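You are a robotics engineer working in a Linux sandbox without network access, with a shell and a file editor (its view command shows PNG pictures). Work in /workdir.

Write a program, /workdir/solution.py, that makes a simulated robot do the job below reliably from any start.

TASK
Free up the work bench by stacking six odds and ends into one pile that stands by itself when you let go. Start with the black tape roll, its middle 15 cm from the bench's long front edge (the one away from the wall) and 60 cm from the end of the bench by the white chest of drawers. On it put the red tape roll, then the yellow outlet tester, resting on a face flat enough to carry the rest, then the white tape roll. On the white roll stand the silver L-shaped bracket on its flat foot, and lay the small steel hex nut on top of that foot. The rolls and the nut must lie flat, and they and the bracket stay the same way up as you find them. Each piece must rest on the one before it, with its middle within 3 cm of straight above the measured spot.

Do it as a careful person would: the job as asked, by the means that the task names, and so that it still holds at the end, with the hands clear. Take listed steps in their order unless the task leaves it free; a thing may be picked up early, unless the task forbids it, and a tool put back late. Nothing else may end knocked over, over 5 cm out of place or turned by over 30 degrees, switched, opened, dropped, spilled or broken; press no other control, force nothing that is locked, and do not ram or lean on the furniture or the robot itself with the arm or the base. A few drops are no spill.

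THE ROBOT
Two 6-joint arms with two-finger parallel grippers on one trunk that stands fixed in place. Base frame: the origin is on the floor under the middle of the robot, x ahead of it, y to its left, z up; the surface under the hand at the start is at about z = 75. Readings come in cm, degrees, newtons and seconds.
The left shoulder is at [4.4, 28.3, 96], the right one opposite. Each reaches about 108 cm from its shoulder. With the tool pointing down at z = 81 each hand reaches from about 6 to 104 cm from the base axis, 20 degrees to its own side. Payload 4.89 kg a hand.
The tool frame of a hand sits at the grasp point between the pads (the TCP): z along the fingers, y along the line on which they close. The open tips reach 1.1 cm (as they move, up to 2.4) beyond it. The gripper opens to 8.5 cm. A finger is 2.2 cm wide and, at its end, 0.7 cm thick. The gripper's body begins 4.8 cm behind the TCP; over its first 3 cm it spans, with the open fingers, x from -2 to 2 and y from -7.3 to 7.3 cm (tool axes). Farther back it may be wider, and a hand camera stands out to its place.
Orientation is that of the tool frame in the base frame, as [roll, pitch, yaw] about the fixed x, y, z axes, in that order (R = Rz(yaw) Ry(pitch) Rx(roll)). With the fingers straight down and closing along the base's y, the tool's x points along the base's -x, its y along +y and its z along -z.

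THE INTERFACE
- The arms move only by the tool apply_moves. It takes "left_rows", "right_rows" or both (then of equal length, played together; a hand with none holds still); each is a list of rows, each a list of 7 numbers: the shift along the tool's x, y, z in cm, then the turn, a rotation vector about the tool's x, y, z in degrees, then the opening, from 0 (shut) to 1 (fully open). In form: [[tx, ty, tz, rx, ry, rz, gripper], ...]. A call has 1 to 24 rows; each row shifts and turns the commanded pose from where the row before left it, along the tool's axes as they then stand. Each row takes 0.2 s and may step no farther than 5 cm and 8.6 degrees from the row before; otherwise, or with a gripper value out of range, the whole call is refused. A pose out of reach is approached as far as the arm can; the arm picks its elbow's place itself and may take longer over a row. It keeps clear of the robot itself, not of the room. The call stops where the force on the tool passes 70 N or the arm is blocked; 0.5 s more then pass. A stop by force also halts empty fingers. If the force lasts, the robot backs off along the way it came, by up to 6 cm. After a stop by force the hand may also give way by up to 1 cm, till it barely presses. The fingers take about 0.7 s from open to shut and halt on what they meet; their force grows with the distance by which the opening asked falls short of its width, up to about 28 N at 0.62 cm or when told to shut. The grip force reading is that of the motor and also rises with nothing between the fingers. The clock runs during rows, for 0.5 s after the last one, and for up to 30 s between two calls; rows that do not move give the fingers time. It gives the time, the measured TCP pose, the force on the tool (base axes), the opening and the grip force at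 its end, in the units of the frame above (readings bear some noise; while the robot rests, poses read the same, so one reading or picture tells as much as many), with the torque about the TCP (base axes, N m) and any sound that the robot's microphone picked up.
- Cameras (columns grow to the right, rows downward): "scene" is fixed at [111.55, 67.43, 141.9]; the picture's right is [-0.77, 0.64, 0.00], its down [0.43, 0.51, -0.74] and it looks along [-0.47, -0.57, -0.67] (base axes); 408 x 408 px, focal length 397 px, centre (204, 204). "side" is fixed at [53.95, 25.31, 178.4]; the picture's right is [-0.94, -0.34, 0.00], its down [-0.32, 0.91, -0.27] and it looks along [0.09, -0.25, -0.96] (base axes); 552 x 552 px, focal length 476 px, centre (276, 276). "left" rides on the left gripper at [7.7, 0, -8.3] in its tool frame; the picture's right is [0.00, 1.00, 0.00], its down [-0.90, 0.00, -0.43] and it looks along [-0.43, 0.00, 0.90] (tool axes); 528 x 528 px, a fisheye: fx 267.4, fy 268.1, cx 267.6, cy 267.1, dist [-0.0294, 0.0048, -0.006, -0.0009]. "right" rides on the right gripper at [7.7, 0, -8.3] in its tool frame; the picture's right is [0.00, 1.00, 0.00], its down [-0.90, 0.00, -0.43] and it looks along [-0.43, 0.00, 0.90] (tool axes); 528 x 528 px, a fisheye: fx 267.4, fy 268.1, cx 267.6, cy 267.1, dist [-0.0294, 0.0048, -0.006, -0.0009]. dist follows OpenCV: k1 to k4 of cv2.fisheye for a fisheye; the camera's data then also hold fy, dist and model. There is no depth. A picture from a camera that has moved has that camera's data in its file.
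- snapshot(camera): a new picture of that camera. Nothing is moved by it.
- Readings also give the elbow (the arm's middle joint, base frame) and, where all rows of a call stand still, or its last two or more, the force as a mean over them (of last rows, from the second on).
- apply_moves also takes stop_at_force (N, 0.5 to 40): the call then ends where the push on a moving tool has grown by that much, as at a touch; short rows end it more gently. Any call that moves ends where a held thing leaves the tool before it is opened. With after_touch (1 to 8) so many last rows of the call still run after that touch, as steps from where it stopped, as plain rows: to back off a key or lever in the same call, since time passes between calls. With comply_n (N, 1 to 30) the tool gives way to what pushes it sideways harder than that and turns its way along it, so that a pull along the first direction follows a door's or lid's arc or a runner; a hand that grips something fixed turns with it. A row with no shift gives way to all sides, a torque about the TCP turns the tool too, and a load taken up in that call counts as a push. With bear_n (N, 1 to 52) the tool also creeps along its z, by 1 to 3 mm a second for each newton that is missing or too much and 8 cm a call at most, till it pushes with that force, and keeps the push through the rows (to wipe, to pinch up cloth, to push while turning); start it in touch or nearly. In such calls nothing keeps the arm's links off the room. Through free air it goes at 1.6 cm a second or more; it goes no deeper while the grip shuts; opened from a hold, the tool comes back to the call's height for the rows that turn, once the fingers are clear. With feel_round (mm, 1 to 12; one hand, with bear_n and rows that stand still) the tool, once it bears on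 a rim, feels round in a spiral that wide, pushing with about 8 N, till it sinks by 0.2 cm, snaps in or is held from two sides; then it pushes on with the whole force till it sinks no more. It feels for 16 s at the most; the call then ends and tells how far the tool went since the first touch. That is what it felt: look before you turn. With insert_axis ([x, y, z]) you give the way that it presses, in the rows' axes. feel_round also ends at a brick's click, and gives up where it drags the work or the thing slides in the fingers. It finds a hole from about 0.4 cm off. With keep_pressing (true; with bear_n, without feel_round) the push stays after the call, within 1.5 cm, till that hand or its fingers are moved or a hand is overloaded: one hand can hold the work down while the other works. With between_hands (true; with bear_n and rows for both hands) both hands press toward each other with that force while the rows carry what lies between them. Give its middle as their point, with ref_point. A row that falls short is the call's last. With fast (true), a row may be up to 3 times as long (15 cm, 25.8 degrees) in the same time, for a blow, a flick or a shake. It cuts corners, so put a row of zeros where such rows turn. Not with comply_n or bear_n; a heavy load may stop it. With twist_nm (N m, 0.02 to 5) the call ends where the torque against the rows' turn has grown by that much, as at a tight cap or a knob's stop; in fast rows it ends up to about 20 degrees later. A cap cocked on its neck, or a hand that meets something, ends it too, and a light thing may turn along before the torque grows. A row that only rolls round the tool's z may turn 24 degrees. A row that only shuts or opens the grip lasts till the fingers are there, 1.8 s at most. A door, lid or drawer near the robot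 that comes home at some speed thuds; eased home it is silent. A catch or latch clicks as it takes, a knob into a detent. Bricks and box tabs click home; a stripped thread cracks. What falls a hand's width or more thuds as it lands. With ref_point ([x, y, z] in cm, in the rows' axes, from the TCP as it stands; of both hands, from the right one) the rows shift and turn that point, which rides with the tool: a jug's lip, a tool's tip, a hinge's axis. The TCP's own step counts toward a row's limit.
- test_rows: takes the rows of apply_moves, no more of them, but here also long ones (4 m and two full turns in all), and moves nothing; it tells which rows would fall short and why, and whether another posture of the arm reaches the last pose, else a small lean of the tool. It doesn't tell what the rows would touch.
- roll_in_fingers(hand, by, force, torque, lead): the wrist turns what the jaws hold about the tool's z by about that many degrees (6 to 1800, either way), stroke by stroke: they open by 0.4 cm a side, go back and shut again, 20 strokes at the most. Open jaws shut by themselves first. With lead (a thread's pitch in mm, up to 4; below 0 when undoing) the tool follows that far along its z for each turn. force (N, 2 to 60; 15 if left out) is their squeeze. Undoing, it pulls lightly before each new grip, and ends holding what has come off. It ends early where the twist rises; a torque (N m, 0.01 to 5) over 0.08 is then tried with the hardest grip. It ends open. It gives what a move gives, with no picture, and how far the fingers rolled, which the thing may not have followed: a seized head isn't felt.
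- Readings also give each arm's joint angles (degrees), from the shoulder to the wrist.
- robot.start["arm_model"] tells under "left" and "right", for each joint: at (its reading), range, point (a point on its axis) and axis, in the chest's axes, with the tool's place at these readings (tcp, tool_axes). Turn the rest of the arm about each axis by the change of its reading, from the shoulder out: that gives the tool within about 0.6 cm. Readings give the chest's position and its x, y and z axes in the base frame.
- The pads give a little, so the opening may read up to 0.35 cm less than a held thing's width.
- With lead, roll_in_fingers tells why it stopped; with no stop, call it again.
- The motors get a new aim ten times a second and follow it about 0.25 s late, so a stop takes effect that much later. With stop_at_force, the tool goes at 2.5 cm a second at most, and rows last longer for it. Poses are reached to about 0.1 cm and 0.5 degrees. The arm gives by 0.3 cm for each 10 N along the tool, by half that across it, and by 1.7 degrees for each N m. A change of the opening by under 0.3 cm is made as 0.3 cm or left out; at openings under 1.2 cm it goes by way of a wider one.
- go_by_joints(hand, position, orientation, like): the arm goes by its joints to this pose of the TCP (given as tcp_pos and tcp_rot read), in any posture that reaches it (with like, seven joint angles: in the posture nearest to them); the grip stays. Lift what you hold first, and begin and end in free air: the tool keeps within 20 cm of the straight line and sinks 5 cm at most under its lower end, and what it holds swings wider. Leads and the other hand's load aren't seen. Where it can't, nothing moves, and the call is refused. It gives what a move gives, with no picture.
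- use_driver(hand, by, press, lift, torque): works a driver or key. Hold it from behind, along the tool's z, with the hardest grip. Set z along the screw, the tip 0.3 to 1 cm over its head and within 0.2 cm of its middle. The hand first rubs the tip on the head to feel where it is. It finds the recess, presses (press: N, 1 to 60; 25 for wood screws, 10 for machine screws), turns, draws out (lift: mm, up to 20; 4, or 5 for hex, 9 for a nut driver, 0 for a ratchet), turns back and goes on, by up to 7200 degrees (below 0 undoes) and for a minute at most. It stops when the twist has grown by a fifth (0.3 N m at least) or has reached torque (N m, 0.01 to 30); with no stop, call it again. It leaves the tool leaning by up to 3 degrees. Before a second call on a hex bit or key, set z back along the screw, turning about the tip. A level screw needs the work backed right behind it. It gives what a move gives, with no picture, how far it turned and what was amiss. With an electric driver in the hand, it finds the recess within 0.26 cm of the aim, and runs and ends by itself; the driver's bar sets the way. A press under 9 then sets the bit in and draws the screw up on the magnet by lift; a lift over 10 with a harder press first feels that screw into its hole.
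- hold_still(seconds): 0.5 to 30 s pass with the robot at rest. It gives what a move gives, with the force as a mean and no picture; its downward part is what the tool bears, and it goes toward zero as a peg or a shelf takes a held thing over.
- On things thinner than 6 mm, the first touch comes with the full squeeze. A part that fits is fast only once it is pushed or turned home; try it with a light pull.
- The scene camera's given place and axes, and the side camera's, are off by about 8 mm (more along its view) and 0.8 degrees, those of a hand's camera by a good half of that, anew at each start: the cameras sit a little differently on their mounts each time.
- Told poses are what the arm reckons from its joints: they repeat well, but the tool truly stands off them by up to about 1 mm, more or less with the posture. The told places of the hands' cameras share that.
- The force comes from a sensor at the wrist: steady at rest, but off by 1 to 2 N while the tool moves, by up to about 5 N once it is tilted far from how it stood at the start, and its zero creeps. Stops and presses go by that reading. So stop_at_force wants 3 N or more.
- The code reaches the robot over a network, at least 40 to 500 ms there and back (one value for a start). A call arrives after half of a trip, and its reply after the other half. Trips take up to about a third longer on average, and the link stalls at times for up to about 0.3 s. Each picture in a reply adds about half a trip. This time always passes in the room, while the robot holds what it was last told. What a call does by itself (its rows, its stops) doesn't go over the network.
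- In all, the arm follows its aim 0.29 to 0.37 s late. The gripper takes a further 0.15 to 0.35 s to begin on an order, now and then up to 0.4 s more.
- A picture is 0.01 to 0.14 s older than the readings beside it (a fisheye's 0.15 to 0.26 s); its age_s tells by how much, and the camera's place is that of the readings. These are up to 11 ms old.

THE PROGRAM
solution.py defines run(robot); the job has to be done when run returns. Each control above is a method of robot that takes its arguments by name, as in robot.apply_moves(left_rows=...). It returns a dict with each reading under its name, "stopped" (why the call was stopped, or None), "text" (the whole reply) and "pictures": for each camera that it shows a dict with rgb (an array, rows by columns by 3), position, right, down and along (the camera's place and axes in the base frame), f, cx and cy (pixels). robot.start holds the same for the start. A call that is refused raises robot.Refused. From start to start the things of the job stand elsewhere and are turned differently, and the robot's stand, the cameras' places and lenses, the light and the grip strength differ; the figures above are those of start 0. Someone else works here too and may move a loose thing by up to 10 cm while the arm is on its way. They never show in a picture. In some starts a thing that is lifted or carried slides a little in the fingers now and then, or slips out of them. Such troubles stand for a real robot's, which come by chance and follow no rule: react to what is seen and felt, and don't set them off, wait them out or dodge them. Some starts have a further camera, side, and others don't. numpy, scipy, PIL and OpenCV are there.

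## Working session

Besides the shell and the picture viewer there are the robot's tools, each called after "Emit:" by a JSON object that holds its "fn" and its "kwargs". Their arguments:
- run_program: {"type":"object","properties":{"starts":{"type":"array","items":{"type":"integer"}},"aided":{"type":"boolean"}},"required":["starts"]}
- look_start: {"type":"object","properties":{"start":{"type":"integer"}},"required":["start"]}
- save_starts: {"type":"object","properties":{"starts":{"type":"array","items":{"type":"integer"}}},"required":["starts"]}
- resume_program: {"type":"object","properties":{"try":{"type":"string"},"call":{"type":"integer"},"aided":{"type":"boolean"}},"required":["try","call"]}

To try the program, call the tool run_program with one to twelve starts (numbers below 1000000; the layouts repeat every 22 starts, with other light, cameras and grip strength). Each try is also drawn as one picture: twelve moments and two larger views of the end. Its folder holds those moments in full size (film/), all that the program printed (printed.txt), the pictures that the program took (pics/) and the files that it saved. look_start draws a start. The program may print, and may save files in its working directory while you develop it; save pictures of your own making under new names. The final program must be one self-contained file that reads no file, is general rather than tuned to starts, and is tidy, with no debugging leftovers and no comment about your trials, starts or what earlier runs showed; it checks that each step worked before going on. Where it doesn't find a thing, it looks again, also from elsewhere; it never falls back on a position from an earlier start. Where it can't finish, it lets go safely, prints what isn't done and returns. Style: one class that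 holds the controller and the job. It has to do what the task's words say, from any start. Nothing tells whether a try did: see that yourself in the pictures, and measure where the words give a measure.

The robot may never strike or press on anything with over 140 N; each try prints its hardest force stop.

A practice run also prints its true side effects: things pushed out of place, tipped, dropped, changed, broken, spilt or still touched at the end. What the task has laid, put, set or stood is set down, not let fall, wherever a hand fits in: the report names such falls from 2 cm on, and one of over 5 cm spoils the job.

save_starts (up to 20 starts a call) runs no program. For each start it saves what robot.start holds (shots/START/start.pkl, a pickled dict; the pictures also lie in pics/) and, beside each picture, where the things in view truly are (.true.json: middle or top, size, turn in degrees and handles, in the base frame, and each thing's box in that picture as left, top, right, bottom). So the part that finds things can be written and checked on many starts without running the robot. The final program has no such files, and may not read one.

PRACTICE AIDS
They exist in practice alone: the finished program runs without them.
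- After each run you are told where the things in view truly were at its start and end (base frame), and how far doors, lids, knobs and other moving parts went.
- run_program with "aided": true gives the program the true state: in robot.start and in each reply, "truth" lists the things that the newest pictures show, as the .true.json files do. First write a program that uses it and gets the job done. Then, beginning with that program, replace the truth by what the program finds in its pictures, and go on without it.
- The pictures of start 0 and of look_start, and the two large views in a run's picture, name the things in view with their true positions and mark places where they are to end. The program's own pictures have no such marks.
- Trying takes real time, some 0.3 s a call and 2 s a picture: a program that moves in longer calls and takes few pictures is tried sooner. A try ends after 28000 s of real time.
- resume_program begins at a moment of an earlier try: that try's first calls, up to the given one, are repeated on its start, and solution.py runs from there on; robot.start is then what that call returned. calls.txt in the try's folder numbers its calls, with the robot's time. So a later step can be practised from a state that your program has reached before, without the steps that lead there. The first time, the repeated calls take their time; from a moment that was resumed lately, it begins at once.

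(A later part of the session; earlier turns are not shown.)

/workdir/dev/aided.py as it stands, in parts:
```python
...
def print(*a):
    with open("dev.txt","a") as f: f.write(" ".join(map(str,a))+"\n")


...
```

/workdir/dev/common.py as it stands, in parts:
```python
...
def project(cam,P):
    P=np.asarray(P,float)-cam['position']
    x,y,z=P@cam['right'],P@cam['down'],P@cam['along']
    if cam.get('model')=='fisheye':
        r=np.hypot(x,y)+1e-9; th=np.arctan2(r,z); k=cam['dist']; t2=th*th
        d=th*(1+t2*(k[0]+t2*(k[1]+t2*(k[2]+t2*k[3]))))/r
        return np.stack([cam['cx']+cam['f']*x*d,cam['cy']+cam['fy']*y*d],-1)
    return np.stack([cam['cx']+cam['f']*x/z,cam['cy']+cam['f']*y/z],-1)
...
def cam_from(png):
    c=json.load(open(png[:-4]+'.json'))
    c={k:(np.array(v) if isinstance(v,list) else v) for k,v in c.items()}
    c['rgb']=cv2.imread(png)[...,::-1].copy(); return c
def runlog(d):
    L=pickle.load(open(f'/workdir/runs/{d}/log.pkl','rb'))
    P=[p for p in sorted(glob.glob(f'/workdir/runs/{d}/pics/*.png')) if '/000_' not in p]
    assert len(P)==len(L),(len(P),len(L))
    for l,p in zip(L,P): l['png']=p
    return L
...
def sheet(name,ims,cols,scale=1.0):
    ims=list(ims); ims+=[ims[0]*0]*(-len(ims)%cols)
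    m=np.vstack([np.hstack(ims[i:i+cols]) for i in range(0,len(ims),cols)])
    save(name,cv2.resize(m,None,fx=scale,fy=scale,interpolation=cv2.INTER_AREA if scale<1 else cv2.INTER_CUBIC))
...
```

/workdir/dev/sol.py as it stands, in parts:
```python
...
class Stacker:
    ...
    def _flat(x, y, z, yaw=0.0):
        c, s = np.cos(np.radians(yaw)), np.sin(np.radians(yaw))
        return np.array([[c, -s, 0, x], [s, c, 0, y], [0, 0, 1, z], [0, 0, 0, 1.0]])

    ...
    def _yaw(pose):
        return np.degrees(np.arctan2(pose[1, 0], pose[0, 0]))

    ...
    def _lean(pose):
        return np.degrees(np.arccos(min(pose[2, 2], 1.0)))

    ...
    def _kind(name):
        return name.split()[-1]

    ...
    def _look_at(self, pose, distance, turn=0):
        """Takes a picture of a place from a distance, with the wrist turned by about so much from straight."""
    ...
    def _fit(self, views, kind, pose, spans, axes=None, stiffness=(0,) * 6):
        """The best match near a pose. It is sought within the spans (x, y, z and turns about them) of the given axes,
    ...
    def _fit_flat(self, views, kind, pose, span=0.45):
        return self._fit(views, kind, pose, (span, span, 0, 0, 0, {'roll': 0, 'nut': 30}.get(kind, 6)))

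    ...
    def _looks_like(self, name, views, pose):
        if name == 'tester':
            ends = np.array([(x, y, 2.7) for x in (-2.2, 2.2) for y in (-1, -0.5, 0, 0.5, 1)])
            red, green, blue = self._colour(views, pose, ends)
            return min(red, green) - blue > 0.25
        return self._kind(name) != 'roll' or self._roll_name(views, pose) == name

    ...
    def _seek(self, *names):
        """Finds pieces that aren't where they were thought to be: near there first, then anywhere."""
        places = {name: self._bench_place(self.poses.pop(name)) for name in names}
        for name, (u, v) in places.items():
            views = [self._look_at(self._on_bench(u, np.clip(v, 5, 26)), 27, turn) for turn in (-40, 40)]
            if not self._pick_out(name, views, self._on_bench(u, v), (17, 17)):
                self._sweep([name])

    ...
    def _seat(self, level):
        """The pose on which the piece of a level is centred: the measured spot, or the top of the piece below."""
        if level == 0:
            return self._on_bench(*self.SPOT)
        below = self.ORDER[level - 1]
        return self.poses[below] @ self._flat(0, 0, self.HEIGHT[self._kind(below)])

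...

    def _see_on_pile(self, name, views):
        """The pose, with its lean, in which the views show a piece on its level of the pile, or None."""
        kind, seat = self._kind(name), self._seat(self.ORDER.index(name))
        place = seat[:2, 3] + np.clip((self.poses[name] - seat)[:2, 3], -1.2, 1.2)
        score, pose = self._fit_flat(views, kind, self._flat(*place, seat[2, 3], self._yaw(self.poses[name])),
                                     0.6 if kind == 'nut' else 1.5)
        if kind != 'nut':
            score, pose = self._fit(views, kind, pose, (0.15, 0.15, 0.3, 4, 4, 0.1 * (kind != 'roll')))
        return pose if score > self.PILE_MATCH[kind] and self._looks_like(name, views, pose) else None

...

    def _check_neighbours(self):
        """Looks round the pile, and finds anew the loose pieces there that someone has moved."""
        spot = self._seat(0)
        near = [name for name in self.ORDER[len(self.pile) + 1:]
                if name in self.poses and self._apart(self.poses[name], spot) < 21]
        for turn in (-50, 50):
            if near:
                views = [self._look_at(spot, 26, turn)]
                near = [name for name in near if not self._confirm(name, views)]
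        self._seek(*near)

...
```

```bash
cd /workdir; cat dev/wrap.py dev/fault.py dev/mkfault.py dev/build.sh; ls runs/012_start4; cat runs/012_start4/printed.txt; cut -c1-220 runs/012_start4/dev.txt | tail -90
```

```text
# ---- development logging
import pickle, time, traceback
_stack, _log = [], []
def _say(*a):
    with open('dev.txt', 'a') as f: f.write(' '.join(map(str, a)) + '\n')
def _fmt(x):
    if isinstance(x, np.ndarray) and x.shape == (4, 4): return '<%.2f %.2f %.2f y%.0f l%.1f>' % (*x[:3, 3], Stacker._yaw(x), Stacker._lean(x))
    if isinstance(x, np.ndarray): return str(x.round(2).tolist()) if x.size < 8 else '..'
    if isinstance(x, (float, np.floating)): return '%.2f' % x
    if isinstance(x, dict): return '{%s %s w%s y%s t%s}' % (x['name'], x['hand'], x['grip']['width'], x['yaw'], x['tilt']) if 'grip' in x else 'V'
    if isinstance(x, (list, tuple)): return '(' + ','.join(map(_fmt, x)) + ')' if len(x) < 7 else '[%d]' % len(x)
    return str(x)
def _trace(name):
    f = getattr(Stacker, name)
    def g(self, *a, **k):
        _stack.append(name); t = time.process_time()
        try: r = f(self, *a, **k)
        finally: _stack.pop()
        extra = ''
        if name in ('_confirm', '_see_held', '_see_on_pile', '_measure_bench'): extra = 'q=%.2f %s' % (self.last_fit[0], _fmt(self.last_fit[1]))
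        if name == '_calibrate': extra = str({h: np.r_[self.mounts[h][:3, 3], Rotation.from_matrix(self.mounts[h][:3, :3]).as_rotvec(degrees=True)].round(2).tolist() for h in self.arms})
        if name in ('_take', '_carry', '_touch_down'): extra = '%s w=%s g=%s F=%s' % (_fmt(self._stance()), self.now[self.hand + '_width'], self.now[self.hand + '_grip_force'], self.now[self.hand + '_wrist_force'])
        if name in ('_seek', '_survey'): extra = str({n: _fmt(p) for n, p in self.poses.items() if n in a or name == '_survey'})
        if not (name == '_seek' and not a):
            _say('%.0f' % self.now['t'], ' ' * len(_stack) + name[1:], *[_fmt(x) for x in a if not (isinstance(x, list) and len(x) > 6)], '->', _fmt(r), extra, '%.0fs' % (time.process_time() - t) if time.process_time() - t > 2 else '')
        return r
    setattr(Stacker, name, g)
_fit0, _play0, _look0 = Stacker._fit, Stacker._play, Stacker._look
def _fit1(self, *a, **k):
    self.last_fit = _fit0(self, *a, **k); return self.last_fit
def _play1(self, rows, **k):
    ok = _play0(self, rows, **k)
    if not ok and not ('_touch_down' in _stack and 'changed by' in self.now['stopped']): _say('   STOP', _stack, self.now['stopped'][:100], self.now[self.hand + '_wrist_force'])
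    return ok
def _look1(self):
    r = self.robot.snapshot(camera=self.hand)
    _log.append(dict(tag=_stack[-1] if _stack else '', stack=list(_stack), hand=self.hand, now={k: v for k, v in self.now.items() if k not in ('pictures', 'text', 'truth', 'arm_model')},
                     truth=r.get('truth'), poses=dict(self.poses), held=self.held and dict(self.held), pile=list(self.pile), mounts=dict(self.mounts), corner=self.corner))
    return self._view(self.hand, r['pictures'][self.hand])
Stacker._fit, Stacker._play, Stacker._look = _fit1, _play1, _look1
for _n in '_survey _calibrate _measure_bench _confirm _pick_out _seek _sweep _plan _take _note_obstacle _see_held _carry _touch_down _set_on_bench _set_down _put_aside _move _see_on_pile _check_pile _check_neighbours'.split(): _trace(_n)
def run(robot):
    s = Stacker(robot)
    try: s.run()
    except Exception: _say(traceback.format_exc()); raise
    finally:
        _say('END', s.now['t'], s.pile, dict(s.misses), dict(s.regrips), dict(s.placings)); pickle.dump(_log, open('log.pkl', 'wb'))
_run0 = run
def run(robot):
    import os
    n = int(os.getcwd().split('start')[-1]) if 'start' in os.getcwd() else None
    b = [t for t in robot.start['truth'] if t['name'] == 'bench top'][0]['top']
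    br = robot.start['right_tcp_pos']
    key = FAULTS.get(tuple(np.round(br[:2], 0))) if n is None else FAULTS[n]
    kind, who, dist = key
    print('FAULT', key)
    done = []
    carry0, set0, add0 = Stacker._carry, Stacker._set_down, Stacker._add_piece
    def carry(self, goal, via=None):
        if kind == 'drop' and not done and self.held['name'] == who and goal[2, 3] > 76:
            done.append(1); g = goal.copy(); d = (self.poses[who] - goal)[:2, 3]; g[:2, 3] += d / np.hypot(*d) * dist
            if dist > 6: g[:2, 3] = self.poses[who][:2, 3]
            carry0(self, g); o = self.opening[self.hand]; self._set_opening(self.held['grip']['opening']); self._set_opening(o)
            return False
        return carry0(self, goal, via)
    def setd(self, goal):
        if kind == 'aside' and not done and self.held['name'] == who:
            done.append(1); return False
        return set0(self, goal)
    def add(self):
        if kind == 'spot' and not done:
            done.append(1); old = self.poses[who].copy()
            self._move(who, [(self._flat(*self._on_bench(62, 14)[:3, 3], self._yaw(old) + t), 0) for t in (0, 45, -45)]); self.poses[who] = old
        return add0(self)
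    Stacker._carry, Stacker._set_down, Stacker._add_piece = carry, setd, add
    try: _run0(robot)
    finally: Stacker._carry, Stacker._set_down, Stacker._add_piece = carry0, set0, add0
import sys
from common import *
F=eval(sys.argv[1])
d={tuple(float(x) for x in load(i)['right_tcp_pos'][:2]):f for i,f in F.items()}
s=open('fault.py').read().replace("n = int(os.getcwd().split('start')[-1]) if 'start' in os.getcwd() else None","n = None").replace("FAULTS.get(tuple(np.round(br[:2], 0)))","FAULTS[min(FAULTS, key=lambda k: np.hypot(k[0] - br[0], k[1] - br[1]))]")
open('/workdir/solution.py','w').write(open('sol.py').read()+open('wrap.py').read()+'FAULTS = %r\n'%d+s.replace("    b = [t for t in robot.start['truth'] if t['name'] == 'bench top'][0]['top']\n",""))
cd /workdir/dev; if [ "$1" = final ]; then cp sol.py ../solution.py; else cat sol.py wrap.py > ../solution.py; fi
calls.txt
dev.txt
film
film.png
log.pkl
pics
printed.txt
solution.py
FAULT ('drop', 'tester', 4)
The tester has slipped out of the fingers.
The tester could not be taken where it was last seen.
Not stacked: black roll, red roll, tester, white roll, bracket, nut (the black roll was not found).
109  set_down <73.58 1.62 75.00 y60 l0.0> -> True  
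109 move black roll -> True  
115  see_on_pile black roll (V,V) -> <73.51 1.62 75.00 y60 l1.4> q=0.70 <73.51 1.62 75.00 y60 l1.4> 
115 check_pile -> None  
120  confirm tester (V) -> True q=0.62 <67.53 -17.89 75.00 y135 l0.0> 
120 check_neighbours -> None  
120  plan red roll -> {red roll right w6.2 y345 t0}  
122   confirm red roll -> True q=0.76 <55.22 -7.79 75.00 y45 l0.0> 
124   confirm red roll -> True q=0.78 <55.23 -7.78 75.00 y45 l0.0> 
130   see_held (1.50,0.15,0,0,0,0) -> 0.14 q=0.72 <55.18 -7.65 75.00 y45 l0.0> 
130  take {red roll right w6.2 y345 t0} -> True [55.24, -7.8, 77.11, 30.0, -0.0] w=6.08 g=29.7 F=[0.5, 0.1, 0.6] 
132  carry <65.09 -1.19 75.00 y45 l0.0> [55.18, -7.65, 75.0] -> True [65.15, -1.35, 78.83, 30.0, -0.2] w=6.08 g=29.4 F=[-0.3, -0.3, -0.6] 
132  see_held -> 0.04 q=0.76 <65.11 -1.23 76.69 y45 l0.4> 
135  carry <73.51 1.62 76.90 y45 l0.0> None -> True [73.6, 1.36, 80.91, 30.0, 0.1] w=6.08 g=29.4 F=[-0.2, -0.8, -0.1] 
135   see_held -> 0.03 q=0.72 <73.56 1.53 78.77 y45 l0.1> 
139   touch_down [73.55, 1.44, 79.04, 30.0, -0.0] 0.70 -> True [73.55, 1.51, 79.0, 30.0, 0.1] w=6.08 g=29.6 F=[0.9, -0.1, 0.8] 
139   see_held -> 0.02 q=0.73 <73.53 1.69 76.86 y45 l0.1> 
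144  set_down <73.51 1.62 76.90 y45 l0.0> -> True  
144 move red roll -> True  
150  see_on_pile red roll (V,V) -> <73.48 1.63 76.87 y45 l1.0> q=0.80 <73.48 1.63 76.87 y45 l1.0> 
150 check_pile -> None  
150 check_neighbours -> None  
150  plan tester -> {tester right w3.2 y180 t0}  
155   confirm tester -> True q=0.73 <67.61 -17.85 75.00 y135 l0.0> 
156   confirm tester -> True q=0.72 <67.74 -17.91 75.00 y135 l0.0> 
162   see_held (1.50,0.15,0,0,0,0) -> 0.11 q=0.60 <67.83 -17.84 75.00 y135 l0.0> 
162  take {tester right w3.2 y180 t0} -> True [67.68, -17.92, 77.71, -44.8, 0.0] w=3.2 g=30.9 F=[0.0, -0.7, 0.6] 
165  carry <72.14 -8.28 75.00 y170 l0.0> [67.83, -17.84, 75.0] -> True [72.13, -8.35, 80.01, -10.0, 0.1] w=3.2 g=31.2 F=[-0.4, -1.0, -0.2] 
165  see_held -> 0.17 q=0.68 <72.14 -8.14 77.34 y170 l1.8> 
167  carry <72.94 -2.34 78.80 y170 l0.0> -> True [72.86, -2.6, 83.65, -9.61, 1.5] w=3.2 g=30.7 F=[-0.5, -0.6, -0.1] 
174 move tester -> False  
180  see_on_pile tester (V,V) -> None q=0.20 <72.99 1.71 78.23 y168 l7.9> 
187  see_on_pile tester (V,V,V,V) -> None q=0.19 <72.82 2.15 78.56 y173 l10.1> 
197  see_on_pile red roll (V,V) -> <73.51 2.47 76.87 y45 l1.1> q=0.78 <73.51 2.47 76.87 y45 l1.1> 
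204   pick_out tester (V,V) <72.93 -2.42 75.00 y45 l0.0> (17,17) -> True  
204  seek tester -> None {'tester': '<69.70 -7.32 75.00 y141 l0.0>'} 
204 check_pile -> None  
204 check_neighbours -> None  
204  plan tester -> {tester right w3.2 y180 t0}  
209   confirm tester -> True q=0.49 <69.74 -7.38 75.00 y141 l0.0> 
211   confirm tester -> False q=0.48 <69.83 -7.32 75.00 y140 l0.0> 
214  take {tester right w3.2 y180 t0} -> False [69.74, -7.36, 88.7, -39.0, -0.0] w=5.38 g=0.0 F=[0.1, -1.1, -0.4] 
214 move tester -> False  
220  pick_out tester (V,V) <69.74 -7.38 75.00 y45 l0.0> (17,17) -> True  
220 seek tester -> None {'tester': '<69.68 -7.34 75.00 y141 l0.0>'} 
227  see_on_pile red roll (V,V) -> <73.51 2.46 76.85 y45 l1.0> q=0.79 <73.51 2.46 76.85 y45 l1.0> 
227 check_pile -> None  
227 check_neighbours -> None  
227  plan tester -> {tester right w3.2 y180 t0}  
232   confirm tester -> True q=0.49 <69.71 -7.27 75.00 y141 l0.0> 
233   confirm tester -> True q=0.47 <69.77 -7.30 75.00 y141 l0.0> 
239   see_held (1.50,0.15,0,0,0,0) -> 0.07 q=0.41 <69.72 -7.25 75.00 y141 l0.0> 
239  take {tester right w3.2 y180 t0} -> True [69.69, -7.33, 77.69, -38.3, -0.1] w=3.2 g=30.3 F=[0.3, -0.4, 0.5] 
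241  carry <70.38 -6.50 75.00 y170 l0.0> [69.72, -7.25, 75.0] -> True [70.43, -6.58, 79.9, -9.8, 0.2] w=3.2 g=31.0 F=[-0.5, -0.8, -0.2] 
241  see_held -> 0.45 q=0.38 <70.81 -6.60 77.42 y170 l0.4> 
244  carry <73.51 2.46 78.80 y170 l0.0> None -> True [73.16, 2.43, 83.4, -9.9, -0.2] w=3.2 g=30.7 F=[-0.2, -0.4, 0.5] 
244   see_held -> 0.16 q=0.37 <73.53 2.41 80.75 y170 l0.1> 
248   touch_down [73.13, 2.49, 81.45, -9.75, -0.1] 0.70 -> True [73.17, 2.54, 81.72, -9.4, 0.0] w=3.2 g=30.9 F=[-0.3, -0.6, 1.5] 
248   see_held -> 0.58 q=0.35 <73.58 2.50 78.49 y170 l0.2> 
252  set_down <73.51 2.46 78.80 y170 l0.0> -> True  
252 move tester -> True  
258  see_on_pile tester (V,V) -> None q=0.45 <73.29 2.67 78.65 y171 l2.2> 
265  see_on_pile tester (V,V,V,V) -> None q=0.45 <73.35 2.69 78.70 y171 l4.5> 
275  see_on_pile red roll (V,V) -> None q=0.29 <73.49 2.48 77.00 y45 l1.6> 
282  see_on_pile red roll (V,V,V,V) -> None q=0.27 <73.57 2.43 76.88 y45 l1.5> 
292  see_on_pile black roll (V,V) -> None q=0.18 <73.26 2.52 75.51 y60 l5.0> 
299  see_on_pile black roll (V,V,V,V) -> None q=0.17 <73.30 2.63 75.69 y60 l6.3> 
308   pick_out tester (V,V) <73.58 2.50 75.00 y45 l0.0> (17,17) -> False  
327    pick_out tester (V,V,V,V,V) <74.98 -2.62 75.00 y45 l0.0> (58,22) -> False  
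370    pick_out tester <74.98 -2.62 75.00 y45 l0.0> (58,22) -> False  
435    pick_out tester <74.98 -2.62 75.00 y45 l0.0> (58,22) -> False  
435   sweep (tester) -> None  7s
443   pick_out red roll (V,V) <73.51 2.46 75.00 y45 l0.0> (17,17) -> False  
464    pick_out red roll (V,V,V,V,V) <74.98 -2.62 75.00 y45 l0.0> (58,22) -> False  
507    pick_out red roll <74.98 -2.62 75.00 y45 l0.0> (58,22) -> False  
571    pick_out red roll <74.98 -2.62 75.00 y45 l0.0> (58,22) -> False  
571   sweep (red roll) -> None  5s
579   pick_out black roll (V,V) <73.51 1.62 75.00 y45 l0.0> (17,17) -> False  
600    pick_out black roll (V,V,V,V,V) <74.98 -2.62 75.00 y45 l0.0> (58,22) -> False  
643    pick_out black roll <74.98 -2.62 75.00 y45 l0.0> (58,22) -> False  
706    pick_out black roll <74.98 -2.62 75.00 y45 l0.0> (58,22) -> False  
706   sweep (black roll) -> None  5s
706  seek tester red roll black roll -> None {} 19s
706 check_pile -> None  21s
706 check_neighbours -> None  
728  pick_out black roll (V,V,V,V,V) <74.98 -2.62 75.00 y45 l0.0> (58,22) -> False  
771  pick_out black roll <74.98 -2.62 75.00 y45 l0.0> (58,22) -> False  
834  pick_out black roll <74.98 -2.62 75.00 y45 l0.0> (58,22) -> False  
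834 sweep (black roll) -> None  5s
END 839.6 [] {'tester': 1} {} {'black roll': 1, 'red roll': 1}
```

```bash
cd /workdir; cat runs/012_start3/printed.txt; cut -c1-200 runs/012_start3/dev.txt | sed -n 1,400p | grep -n -i -E "fault|inject|drop|see_on_pile|check_pile|seek|sweep" | head -80; cat dev/common.py
```

```text
FAULT ('drop', 'bracket', 9)
The black roll could not be taken where it was last seen.
The bracket has slipped out of the fingers.
Not stacked: black roll, red roll, tester, white roll, bracket, nut (the black roll was not found).
9:88  sweep (black roll,red roll,tester,white roll,bracket,nut) -> None  11s
21:121 seek black roll -> None {'black roll': '<57.52 -25.95 75.00 y45 l0.0>'} 
22:121 check_pile -> None  
37:165  see_on_pile black roll (V,V) -> <76.98 4.99 75.01 y45 l0.7> q=0.76 <76.98 4.99 75.01 y45 l0.7> 
38:165 check_pile -> None  
54:210  see_on_pile red roll (V,V) -> <77.05 4.95 76.93 y45 l1.3> q=0.81 <77.05 4.95 76.93 y45 l1.3> 
55:210 check_pile -> None  
70:251  see_on_pile tester (V,V) -> <76.83 4.91 78.76 y-180 l1.6> q=0.70 <76.83 4.91 78.76 y-180 l1.6> 
71:251 check_pile -> None  
86:292  see_on_pile white roll (V,V) -> <76.91 4.87 81.51 y45 l1.5> q=0.69 <76.91 4.87 81.51 y45 l1.5> 
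87:292 check_pile -> None  
99:337 seek bracket -> None {'bracket': '<89.67 17.10 75.00 y52 l0.0>'} 
100:348  see_on_pile white roll (V,V) -> <76.86 4.81 81.49 y45 l0.8> q=0.69 <76.86 4.81 81.49 y45 l0.8> 
101:348 check_pile -> None  
116:391  see_on_pile bracket (V,V) -> None q=0.33 <77.67 4.85 83.11 y0 l1.0> 
117:400  see_on_pile bracket (V,V,V,V) -> None q=0.29 <77.60 4.88 83.31 y1 l1.8> 
118:412  see_on_pile white roll (V,V) -> None q=0.20 <76.89 4.82 81.51 y45 l2.5> 
119:421  see_on_pile white roll (V,V,V,V) -> None q=0.19 <76.93 4.85 81.51 y45 l5.3> 
120:433  see_on_pile tester (V,V) -> None q=0.12 <76.58 3.57 78.87 y-177 l5.7> 
121:442  see_on_pile tester (V,V,V,V) -> None q=0.11 <78.15 5.26 78.97 y177 l20.7> 
122:454  see_on_pile red roll (V,V) -> None q=0.12 <76.75 4.63 76.29 y45 l4.7> 
123:463  see_on_pile red roll (V,V,V,V) -> None q=0.11 <76.35 3.81 76.96 y45 l2.2> 
124:475  see_on_pile black roll (V,V) -> None q=0.17 <76.28 5.05 75.03 y46 l19.6> 
125:484  see_on_pile black roll (V,V,V,V) -> None q=0.14 <76.80 4.95 74.47 y45 l7.1> 
130:655   sweep (bracket) -> None  17s
135:820   sweep (white roll) -> None  5s
140:982   sweep (tester) -> None  7s
145:1144   sweep (red roll) -> None  4s
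150:1305   sweep (black roll) -> None  5s
151:1305  seek bracket white roll tester red roll black roll -> None {} 39s
152:1305 check_pile -> None  43s
157:1457 sweep (black roll) -> None  5s
import pickle, json, glob, numpy as np, cv2
def load(i): return pickle.load(open(f'/workdir/shots/{i}/start.pkl','rb'))
def truth(i):
    out={}
    for f in glob.glob(f'/workdir/shots/{i}/pics/*.true.json'):
        for t in json.load(open(f))['things']:
            out[(t['name'],tuple(t.get('centre',t.get('top'))))]=t
    return list(out.values())
def save(name,img): cv2.imwrite(f'/workdir/view/{name}.png',np.ascontiguousarray(img[...,::-1]) if img.ndim==3 else img)
from scipy.spatial.transform import Rotation as Rot
def project(cam,P):
    P=np.asarray(P,float)-cam['position']
    x,y,z=P@cam['right'],P@cam['down'],P@cam['along']
    if cam.get('model')=='fisheye':
        r=np.hypot(x,y)+1e-9; th=np.arctan2(r,z); k=cam['dist']; t2=th*th
        d=th*(1+t2*(k[0]+t2*(k[1]+t2*(k[2]+t2*k[3]))))/r
        return np.stack([cam['cx']+cam['f']*x*d,cam['cy']+cam['fy']*y*d],-1)
    return np.stack([cam['cx']+cam['f']*x/z,cam['cy']+cam['f']*y/z],-1)
def ortho(cam,c,half,res,z,yaw=0):
    n=int(2*half/res); g=(np.arange(n)-(n-1)/2)*res
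    U,V=np.meshgrid(g,-g); a=np.radians(yaw)
    P=np.stack([c[0]+U*np.cos(a)-V*np.sin(a),c[1]+U*np.sin(a)+V*np.cos(a),np.full_like(U,z)],-1)
    uv=project(cam,P).astype(np.float32)
    return cv2.remap(cam['rgb'],uv[...,0],uv[...,1],cv2.INTER_CUBIC)
def grid(im,res,step=1):
    im=im.copy(); n=im.shape[0]
    for k in range(-50,51):
        p=int(round((n-1)/2+k*step/res))
        if 0<=p<n:
            im[p,::4]=(0,255,0) if k==0 else (0,160,255); im[::4,p]=(0,255,0) if k==0 else (0,160,255)
    return im
def cam_from(png):
    c=json.load(open(png[:-4]+'.json'))
    c={k:(np.array(v) if isinstance(v,list) else v) for k,v in c.items()}
    c['rgb']=cv2.imread(png)[...,::-1].copy(); return c
def runlog(d):
    L=pickle.load(open(f'/workdir/runs/{d}/log.pkl','rb'))
    P=[p for p in sorted(glob.glob(f'/workdir/runs/{d}/pics/*.png')) if '/000_' not in p]
    assert len(P)==len(L),(len(P),len(L))
    for l,p in zip(L,P): l['png']=p
    return L
RUNS=['004_start0','004_start18']+[f'005_start{i}' for i in (1,2,3,4,7,8,10,11,13,15,19,21)]
def sheet(name,ims,cols,scale=1.0):
    ims=list(ims); ims+=[ims[0]*0]*(-len(ims)%cols)
    m=np.vstack([np.hstack(ims[i:i+cols]) for i in range(0,len(ims),cols)])
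    save(name,cv2.resize(m,None,fx=scale,fy=scale,interpolation=cv2.INTER_AREA if scale<1 else cv2.INTER_CUBIC))
def setup(d,cls):
    L=runlog(d)
    class R: start=load(int(d.split('start')[1]) if int(d.split('start')[1])<40 else 0)
    s=cls(R)
    def view(l):
        s.now=l['now']; return s._view(l['hand'],cam_from(l['png']))
    return s,L,view
A_=np.array([1,1])/2**.5;B_=np.array([1,-1])/2**.5
def true_corner(d):
    i=int(d.split('start')[1])%22
    b=[t for t in truth(i) if t['name']=='bench top'][0]; return np.array(b['top'][:2])-86*A_-35*B_
def replay(d,cls):
    L=runlog(d)
    class R: start=load(int(d.split('start')[1])%22)
    s=cls(R); s.mounts=L[-1]['mounts']; s.corner=L[-1]['corner']
    def view(l):
        s.now=l['now']; s.hand=l['hand']; return s._view(l['hand'],cam_from(l['png']))
    return s,L,view
import os
def runs(*ns): return sorted(d for d in os.listdir('/workdir/runs') if int(d[:3]) in ns)
def plot(xs,curves,title='',w=560,h=130,lo=-.2,hi=1):
    im=np.full((h,w,3),255,np.uint8); X=lambda x:(x-xs[0])/(xs[-1]-xs[0])*(w-1); Y=lambda y:(hi-np.asarray(y))/(hi-lo)*(h-1)
    for y in (0,.5): cv2.line(im,(0,int(Y(y))),(w,int(Y(y))),(210,210,210))
    for x in np.arange(np.ceil(xs[0]/5)*5,xs[-1],5): cv2.line(im,(int(X(x)),0),(int(X(x)),h),(225,225,225) if x else (150,150,150))
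    for c,col in zip(curves,((220,0,0),(0,150,0),(0,0,220),(200,120,0),(0,0,0))): cv2.polylines(im,[np.int32(np.c_[X(xs),Y(c)])],False,col,1,cv2.LINE_AA)
    cv2.putText(im,title,(4,12),0,.4,(0,0,0)); cv2.rectangle(im,(0,0),(w-1,h-1),(0,0,0)); return im
```

```bash
cd /workdir/dev; sed -n 86,120p ../runs/012_start3/dev.txt | cut -c1-200; python3 - <<'E'
from common import *
ims=[]
for d in ('012_start3','012_start4'):
    L=runlog(d)
    k=[i for i,l in enumerate(L) if l['tag']=='_check_pile']
    if d.endswith('3'): sel=[i for i in k if L[i]['pile'][-1]=='bracket'][:4]
    else: sel=[i for i in k if L[i]['pile'][-1]=='tester' and L[i]['now']['t']>250][:4]
    for i in sel:
        c=cam_from(L[i]['png']); p=project(c,L[i]['poses'][L[i]['pile'][-1]][:3,3]).astype(int)
        im=cv2.copyMakeBorder(c['rgb'],100,100,100,100,0)[p[1]:p[1]+200,p[0]:p[0]+200]
        ims.append(im)
    print(d,[t for t in L[sel[0]]['truth'] if any(w in t['name'] for w in('bracket','tester'))])
sheet('a',ims,4,1.6)
E
```

```text
292  see_on_pile white roll (V,V) -> <76.91 4.87 81.51 y45 l1.5> q=0.69 <76.91 4.87 81.51 y45 l1.5> 
292 check_pile -> None  
292 check_neighbours -> None  
292  plan bracket -> {bracket left w4.0 y180 t25}  
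303   confirm bracket -> True q=0.60 <98.95 17.24 75.00 y142 l0.0> 
306   confirm bracket -> True q=0.64 <98.93 17.23 75.00 y142 l0.0> 
313   see_held (1.50,0.15,0,0,0,0) -> 0.05 q=0.66 <98.94 17.28 75.00 y142 l0.0> 
313  take {bracket left w4.0 y180 t25} -> True [100.97, 15.68, 80.28, -37.68, 24.8] w=4.0 g=28.1 F=[1.5, 1.3, -0.5] 
317  carry <84.44 11.05 75.00 y-180 l0.0> [98.94, 17.28, 75.0] -> True [86.96, 11.03, 82.88, -0.07, 24.9] w=4.0 g=27.6 F=[0.1, 2.2, -0.5] 
317  see_held -> 0.18 q=0.59 <84.54 11.09 77.50 y180 l1.1> 
320  carry <84.54 11.09 83.40 y-180 l0.0> -> True [87.04, 11.01, 91.31, 0.38, 23.9] w=4.0 g=27.6 F=[0.9, 1.3, -1.5] 
329 move bracket -> False  
337  pick_out bracket (V,V) <84.52 11.10 75.00 y45 l0.0> (17,17) -> True  
337 seek bracket -> None {'bracket': '<89.67 17.10 75.00 y52 l0.0>'} 
348  see_on_pile white roll (V,V) -> <76.86 4.81 81.49 y45 l0.8> q=0.69 <76.86 4.81 81.49 y45 l0.8> 
348 check_pile -> None  
348 check_neighbours -> None  
348  plan bracket -> {bracket left w0.2 y270 t0}  
352   confirm bracket -> True q=0.46 <89.81 17.31 75.00 y53 l0.0> 
355   confirm bracket -> True q=0.44 <89.81 17.35 75.00 y54 l0.0> 
362   see_held (1.50,0.15,0,0,0,0) -> 0.10 q=0.40 <89.89 17.41 75.00 y54 l0.0> 
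362  take {bracket left w0.2 y270 t0} -> True [88.08, 15.03, 80.29, -36.3, 0.2] w=0.24 g=22.6 F=[0.1, 0.3, 0.2] 
366  carry <84.44 11.05 75.00 y0 l0.0> [89.89, 17.41, 75.0] -> True [81.46, 11.1, 82.88, -89.6, 0.2] w=0.24 g=22.3 F=[1.0, 0.5, -0.4] 
366  see_held -> 0.30 q=0.35 <84.42 10.95 77.31 y0 l0.2> 
370  carry <77.96 4.81 83.40 y0 l0.0> None -> True [75.02, 5.01, 91.54, -89.6, 0.2] w=0.24 g=22.5 F=[-0.4, 0.6, -0.8] 
370   see_held -> 0.13 q=0.29 <78.01 4.89 85.85 y0 l0.2> 
378   touch_down [74.96, 4.94, 89.08, -89.82, 0.2] 0.70 -> True [74.91, 4.88, 88.68, -90.1, 0.2] w=0.24 g=22.2 F=[0.7, -0.2, 1.1] 
378   see_held -> 0.09 q=0.29 <77.89 4.75 83.07 y-0 l0.2> 
384  set_down <77.96 4.81 83.40 y0 l0.0> -> True  
384 move bracket -> True  
391  see_on_pile bracket (V,V) -> None q=0.33 <77.67 4.85 83.11 y0 l1.0> 
400  see_on_pile bracket (V,V,V,V) -> None q=0.29 <77.60 4.88 83.31 y1 l1.8> 
412  see_on_pile white roll (V,V) -> None q=0.20 <76.89 4.82 81.51 y45 l2.5> 
421  see_on_pile white roll (V,V,V,V) -> None q=0.19 <76.93 4.85 81.51 y45 l5.3> 
433  see_on_pile tester (V,V) -> None q=0.12 <76.58 3.57 78.87 y-177 l5.7> 
012_start3 [{'name': 'outlet tester', 'centre': [76.2, 4.9, 80.1], 'size': [3.2, 2.7, 7.2], 'yaw': -90.0, 'tilt': 90, 'foot_top_z': [78.8, 81.5]}, {'name': 'angle bracket', 'centre': [77.8, 4.8, 86.4], 'size': [6.0, 4.0, 6.0], 'yaw': -152.0, 'tilt': 90, 'foot_top_z': [83.4, 89.4]}]
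012_start4 [{'name': 'outlet tester', 'centre': [72.6, 2.6, 80.1], 'size': [3.2, 2.7, 7.2], 'yaw': 81.0, 'tilt': 90, 'foot_top_z': [78.8, 81.5]}, {'name': 'angle bracket', 'centre': [94.6, 10.2, 78.0], 'size': [6.0, 4.0, 6.0], 'yaw': 174.0, 'tilt': 0, 'foot_top_z': [75.0, 81.0]}]
```

View /workdir/view/a.png

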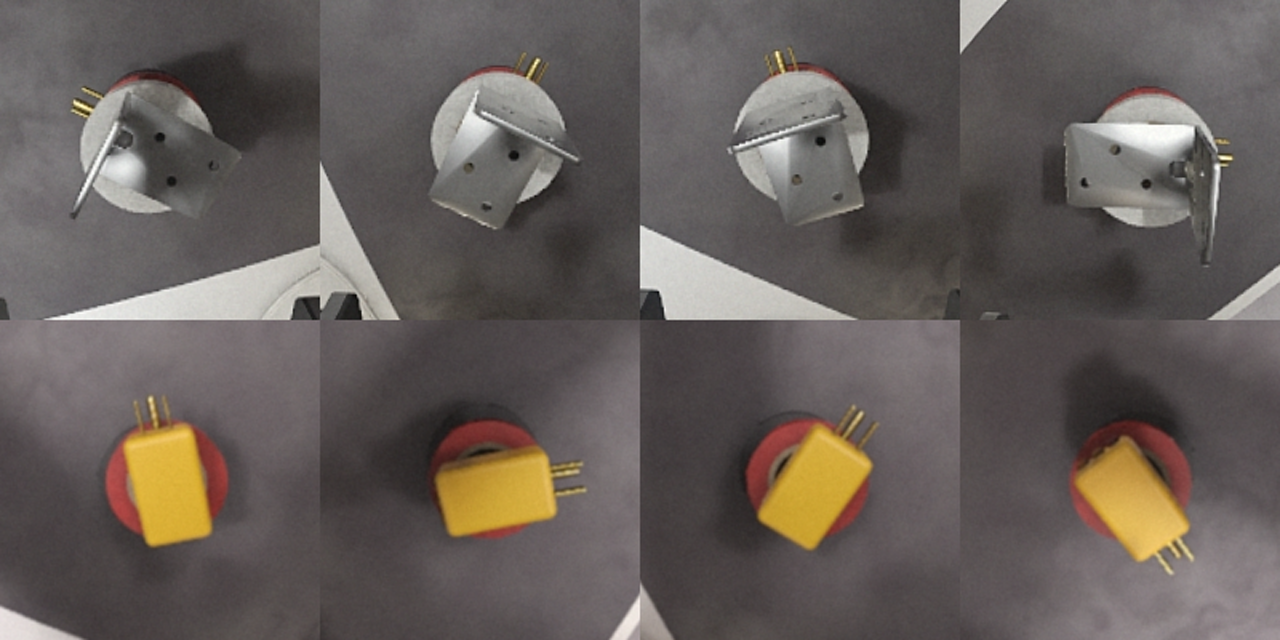

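```bash
cd /workdir/runs; for d in 007_* 008_* 009_* 010_* 011_*; do grep -H -E "STOP|carry .*False" $d/dev.txt | cut -c1-190; done | head -60; echo; grep -h "see_on_pile" 00[789]_*/dev.txt 01[01]_*/dev.txt | grep -- "-> None" | cut -c1-120; echo; for n in "black roll" "red roll" tester "white roll" bracket nut; do echo -n "$n: "; grep -h "see_on_pile $n" 00[789]_*/dev.txt 01[01]_*/dev.txt | grep -v -- "-> None" | sed 's/.*q=\([0-9.]*\).*/\1/' | sort | sed -n '1,4p;$p' | tr '\n' ' '; echo; done
```

```text
007_start103/dev.txt:   STOP ['_move', '_carry'] stopped in row 5 (right hand): the held thing left the tool; the commanded pose is now the measured  [-0.4, -0.1, 0.1]
007_start103/dev.txt:128  carry <64.97 -1.26 75.00 y45 l0.0> [54.3, -10.45, 75.0] -> False [59.72, -5.91, 78.95, 14.9, -0.5] w=5.04 g=0.4 F=[-0.4, -0.1, 0.1] 
007_start103/dev.txt:   STOP ['_move', '_carry'] stopped in row 5 (right hand): the held thing left the tool; the commanded pose is now the measured  [-0.2, 0.4, -0.1]
007_start103/dev.txt:223  carry <73.51 1.48 81.50 y45 l0.0> -> False [67.81, -2.84, 84.82, 15.0, -0.1] w=5.04 g=0.0 F=[-0.2, 0.4, -0.1] 
007_start110/dev.txt:   STOP ['_move', '_carry'] stopped in row 5 (left hand): the held thing left the tool; the commanded pose is now the measured o [1.0, -0.6, 0.7]
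007_start110/dev.txt:250  carry <79.22 8.39 83.60 y60 l0.0> -> False [79.09, 15.95, 86.31, -0.2, 0.2] w=0.0 g=21.2 F=[1.0, -0.6, 0.7] 
008_start113/dev.txt:   STOP ['_move', '_carry'] stopped in row 21 (right hand): the held thing left the tool; the commanded pose is now the measured [-0.1, 0.0, -0.1]
008_start113/dev.txt:90  carry <76.95 5.04 75.00 y75 l0.0> -> False [76.95, 4.88, 79.02, -0.2, 0.1] w=5.04 g=0.0 F=[-0.1, 0.0, -0.1] 
008_start113/dev.txt:   STOP ['_move', '_carry'] stopped in row 6 (right hand): the held thing left the tool; the commanded pose is now the measured  [0.0, 0.1, 0.0]
008_start113/dev.txt:242  carry <68.46 -1.31 75.00 y45 l0.0> [52.32, -12.3, 75.0] -> False [58.89, -7.97, 79.04, 14.8, -0.1] w=5.04 g=0.1 F=[0.0, 0.1, 0.0] 
008_start113/dev.txt:   STOP ['_move', '_carry'] stopped in row 10 (right hand): the held thing left the tool; the commanded pose is now the measured [-0.5, 0.1, 1.9]
008_start113/dev.txt:263  carry <68.46 -1.31 75.00 y45 l0.0> [58.21, -8.11, 75.0] -> False [68.49, -1.52, 79.06, 30.2, -0.1] w=4.81 g=0.4 F=[-0.5, 0.1, 1.9] 
008_start115/dev.txt:   STOP ['_move', '_carry'] stopped in row 6 (right hand): the held thing left the tool; the commanded pose is now the measured  [-0.3, 0.3, 0.1]
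008_start115/dev.txt:118  carry <68.60 2.17 75.00 y45 l0.0> [58.29, -4.32, 75.0] -> False [65.16, 0.07, 78.73, 30.2, -0.4] w=4.99 g=0.0 F=[-0.3, 0.3, 0.1] 
008_start121/dev.txt:207  carry <75.72 -4.82 75.00 y180 l0.0> [71.34, -14.53, 75.0] -> False [75.69, -4.8, 80.24, 0.0, 0.2] w=2.11 g=4.4 F=[0.2, 2.3, 6.0] 
008_start129/dev.txt:   STOP ['_move', '_carry'] stopped in row 9 (right hand): the held thing left the tool; the commanded pose is now the measured  [1.0, -0.6, 1.4]
008_start129/dev.txt:215  carry <71.99 -1.47 75.00 y180 l0.0> [67.42, -11.19, 75.0] -> False [71.89, -1.38, 80.08, -0.2, -0.3] w=1.99 g=0.3 F=[1.0, -0.6, 1.4] 
009_start200/dev.txt:   STOP ['_move', '_carry'] stopped in row 7 (right hand): the held thing left the tool; the commanded pose is now the measured  [-0.1, -0.2, 0.0]
009_start200/dev.txt:124  carry <72.01 5.78 75.00 y45 l0.0> [61.78, -3.25, 75.0] -> False [70.3, 4.11, 78.77, 29.8, -0.3] w=5.04 g=0.1 F=[-0.1, -0.2, 0.0] 
009_start201/dev.txt:   STOP ['_move', '_carry'] stopped in row 5 (right hand): the held thing left the tool; the commanded pose is now the measured  [-1.0, -0.1, 0.0]
009_start201/dev.txt:117  carry <68.61 2.11 75.00 y45 l0.0> [62.47, -3.09, 75.0] -> False [68.16, 1.91, 78.79, 29.8, -0.5] w=5.04 g=0.0 F=[-1.0, -0.1, 0.0] 
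009_start201/dev.txt:   STOP ['_move', '_carry'] stopped in row 11 (left hand): the held thing left the tool; the commanded pose is now the measured  [1.1, 0.0, 0.0]
009_start201/dev.txt:282  carry <82.75 12.72 75.00 y-180 l0.0> [99.06, 17.2, 75.0] -> False [85.31, 12.66, 83.04, 0.26, 25.2] w=2.83 g=0.0 F=[1.1, 0.0, 0.0] 
009_start202/dev.txt:   STOP ['_move', '_carry'] stopped in row 6 (right hand): the held thing left the tool; the commanded pose is now the measured  [-0.7, 0.3, 1.6]
009_start202/dev.txt:89  carry <73.52 1.50 75.00 y60 l0.0> -> False [59.2, -19.13, 78.96, 3.4, 0.1] w=5.04 g=0.4 F=[-0.7, 0.3, 1.6] 
009_start204/dev.txt:   STOP ['_move', '_carry'] stopped in row 21 (right hand): the held thing left the tool; the commanded pose is now the measured [-0.4, -0.7, 0.0]
009_start204/dev.txt:90  carry <77.05 4.87 75.00 y45 l0.0> -> False [76.94, 4.96, 79.05, 14.8, -0.1] w=5.03 g=0.0 F=[-0.4, -0.7, 0.0] 
009_start204/dev.txt:   STOP ['_move', '_carry'] stopped in row 9 (right hand): the held thing left the tool; the commanded pose is now the measured  [-0.7, -0.1, -0.1]
009_start204/dev.txt:217  carry <68.57 -1.49 75.00 y45 l0.0> [50.98, -16.94, 75.0] -> False [61.68, -7.35, 78.92, 14.9, -0.5] w=5.03 g=0.1 F=[-0.7, -0.1, -0.1] 
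011_start310/dev.txt:   STOP ['_move', '_carry'] stopped in row 7 (right hand): the held thing left the tool; the commanded pose is now the measured  [-0.9, -0.5, 0.5]
011_start310/dev.txt:144  carry <72.18 5.61 75.00 y45 l0.0> [62.09, -3.7, 75.0] -> False [70.49, 4.1, 78.95, 30.0, -0.0] w=5.0 g=0.1 F=[-0.9, -0.5, 0.5] 
011_start310/dev.txt:   STOP ['_move', '_carry'] stopped in row 8 (right hand): the held thing left the tool; the commanded pose is now the measured  [-1.3, -1.1, 2.9]
011_start310/dev.txt:214  carry <79.25 -1.46 75.00 y180 l0.0> [74.83, -11.2, 75.0] -> False [78.68, -2.4, 80.18, -4.84, 5.1] w=2.03 g=0.7 F=[-1.3, -1.1, 2.9] 

234  see_on_pile white roll (V,V) -> None q=0.25 <73.80 1.34 80.91 y46 l17.2> 
241  see_on_pile white roll (V,V,V,V) -> None q=0.29 <73.47 0.54 80.26 y41 l30.2> 
260  see_on_pile nut (V,V) -> None q=0.11 <79.15 9.39 83.60 y59 l0.0> 
266  see_on_pile nut (V,V,V,V) -> None q=0.10 <79.11 9.37 83.60 y59 l0.0> 
99  see_on_pile black roll (V,V) -> None q=0.05 <76.90 5.33 75.00 y75 l1.1> 
106  see_on_pile black roll (V,V,V,V) -> None q=0.06 <77.56 5.51 75.06 y76 l16.8> 
128  see_on_pile black roll (V,V) -> None q=0.08 <74.27 3.35 75.11 y45 l3.5> 
135  see_on_pile black roll (V,V,V,V) -> None q=0.08 <73.58 4.01 74.79 y45 l5.4> 
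100  see_on_pile black roll (V,V) -> None q=0.11 <78.98 5.20 75.57 y44 l12.8> 
108  see_on_pile black roll (V,V,V,V) -> None q=0.09 <78.47 4.97 75.39 y45 l2.0> 

black roll: 0.68 0.69 0.70 0.70 0.76 
red roll: 0.77 0.78 0.78 0.78 0.81 
tester: 0.67 0.67 0.67 0.67 0.71 
white roll: 0.65 0.67 0.67 0.67 0.73 
bracket: 0.39 0.40 0.41 0.42 0.54 
nut: 0.26 0.26 0.27 0.27 0.44 
```

```bash
cd /workdir/dev; cp sol.py sol_v4.py; python3 - <<'E'
s=open('sol.py').read()
a=s.index("    def _see_on_pile(self, name, views):")
b=s.index("    def _check_neighbours(self):")
s=s[:a]+'''    def _see_on_pile(self, name):
        """Looks for a piece on its level of the pile. Returns its match, as a share of that which leaves no doubt,
        and its pose with its lean."""
        kind, seat, views = self._kind(name), self._seat(self.ORDER.index(name)), []
        place = seat[:2, 3] + np.clip((self.poses[name] - seat)[:2, 3], -1.2, 1.2)
        expected = self._flat(*place, seat[2, 3], self._yaw(self.poses[name]))
        for turns in ((-45, 45), (0, 110)):
            views += [self._look_at(seat @ self._flat(0, 0, self.HEIGHT[kind]), 19, turn) for turn in turns]
            score, pose = self._fit_flat(views, kind, expected, 0.6 if kind == 'nut' else 1.5)
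            if kind != 'nut':
                score, pose = self._fit(views, kind, pose, (0.15, 0.15, 0.3, 4, 4, 0.1 * (kind != 'roll')))
            match = score / self.PILE_MATCH[kind] if self._looks_like(name, views, pose) else 0.0
            if match > 1:
                break
        return match, pose

    def _check_pile(self):
        """Looks which piece tops the pile, strikes it off unless it lies flat on its level, and finds anew those that
        should have been above it. A weak match counts where all that lies under the piece is hidden."""
        best, level, top = 0.75, 0, None
        for name in reversed(self.pile):
            match, pose = self._see_on_pile(name)
            if match > best:
                best, level, top = match, self.pile.index(name) + 1, pose
            if match > 1:
                break
        self.pile, missing = self.pile[:level], self.pile[level:]
        if self.pile:
            height = self._seat(level - 1)[2, 3]
            self.poses[self.pile[-1]] = self._flat(*top[:2, 3], height, self._yaw(top))
            if abs(top[2, 3] - height) > 0.7 or self._lean(top) > 7:
                self.pile.pop()
        self._seek(*missing)

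'''+s[b:]
open('sol.py','w').write(s)
E
python3 -m pyflakes sol.py; awk 'length>120' sol.py; python3 mkfault.py "{3:('drop','bracket',9),4:('drop','tester',4),2:('drop','white roll',9),7:('drop','red roll',3.5),8:('drop','nut',9),13:('drop','tester',9)}"; tail -3 ../solution.py
```

```text
    Stacker._carry, Stacker._set_down, Stacker._add_piece = carry, setd, add
    try: _run0(robot)
    finally: Stacker._carry, Stacker._set_down, Stacker._add_piece = carry0, set0, add0
python3.13: No module named pyflakes
```

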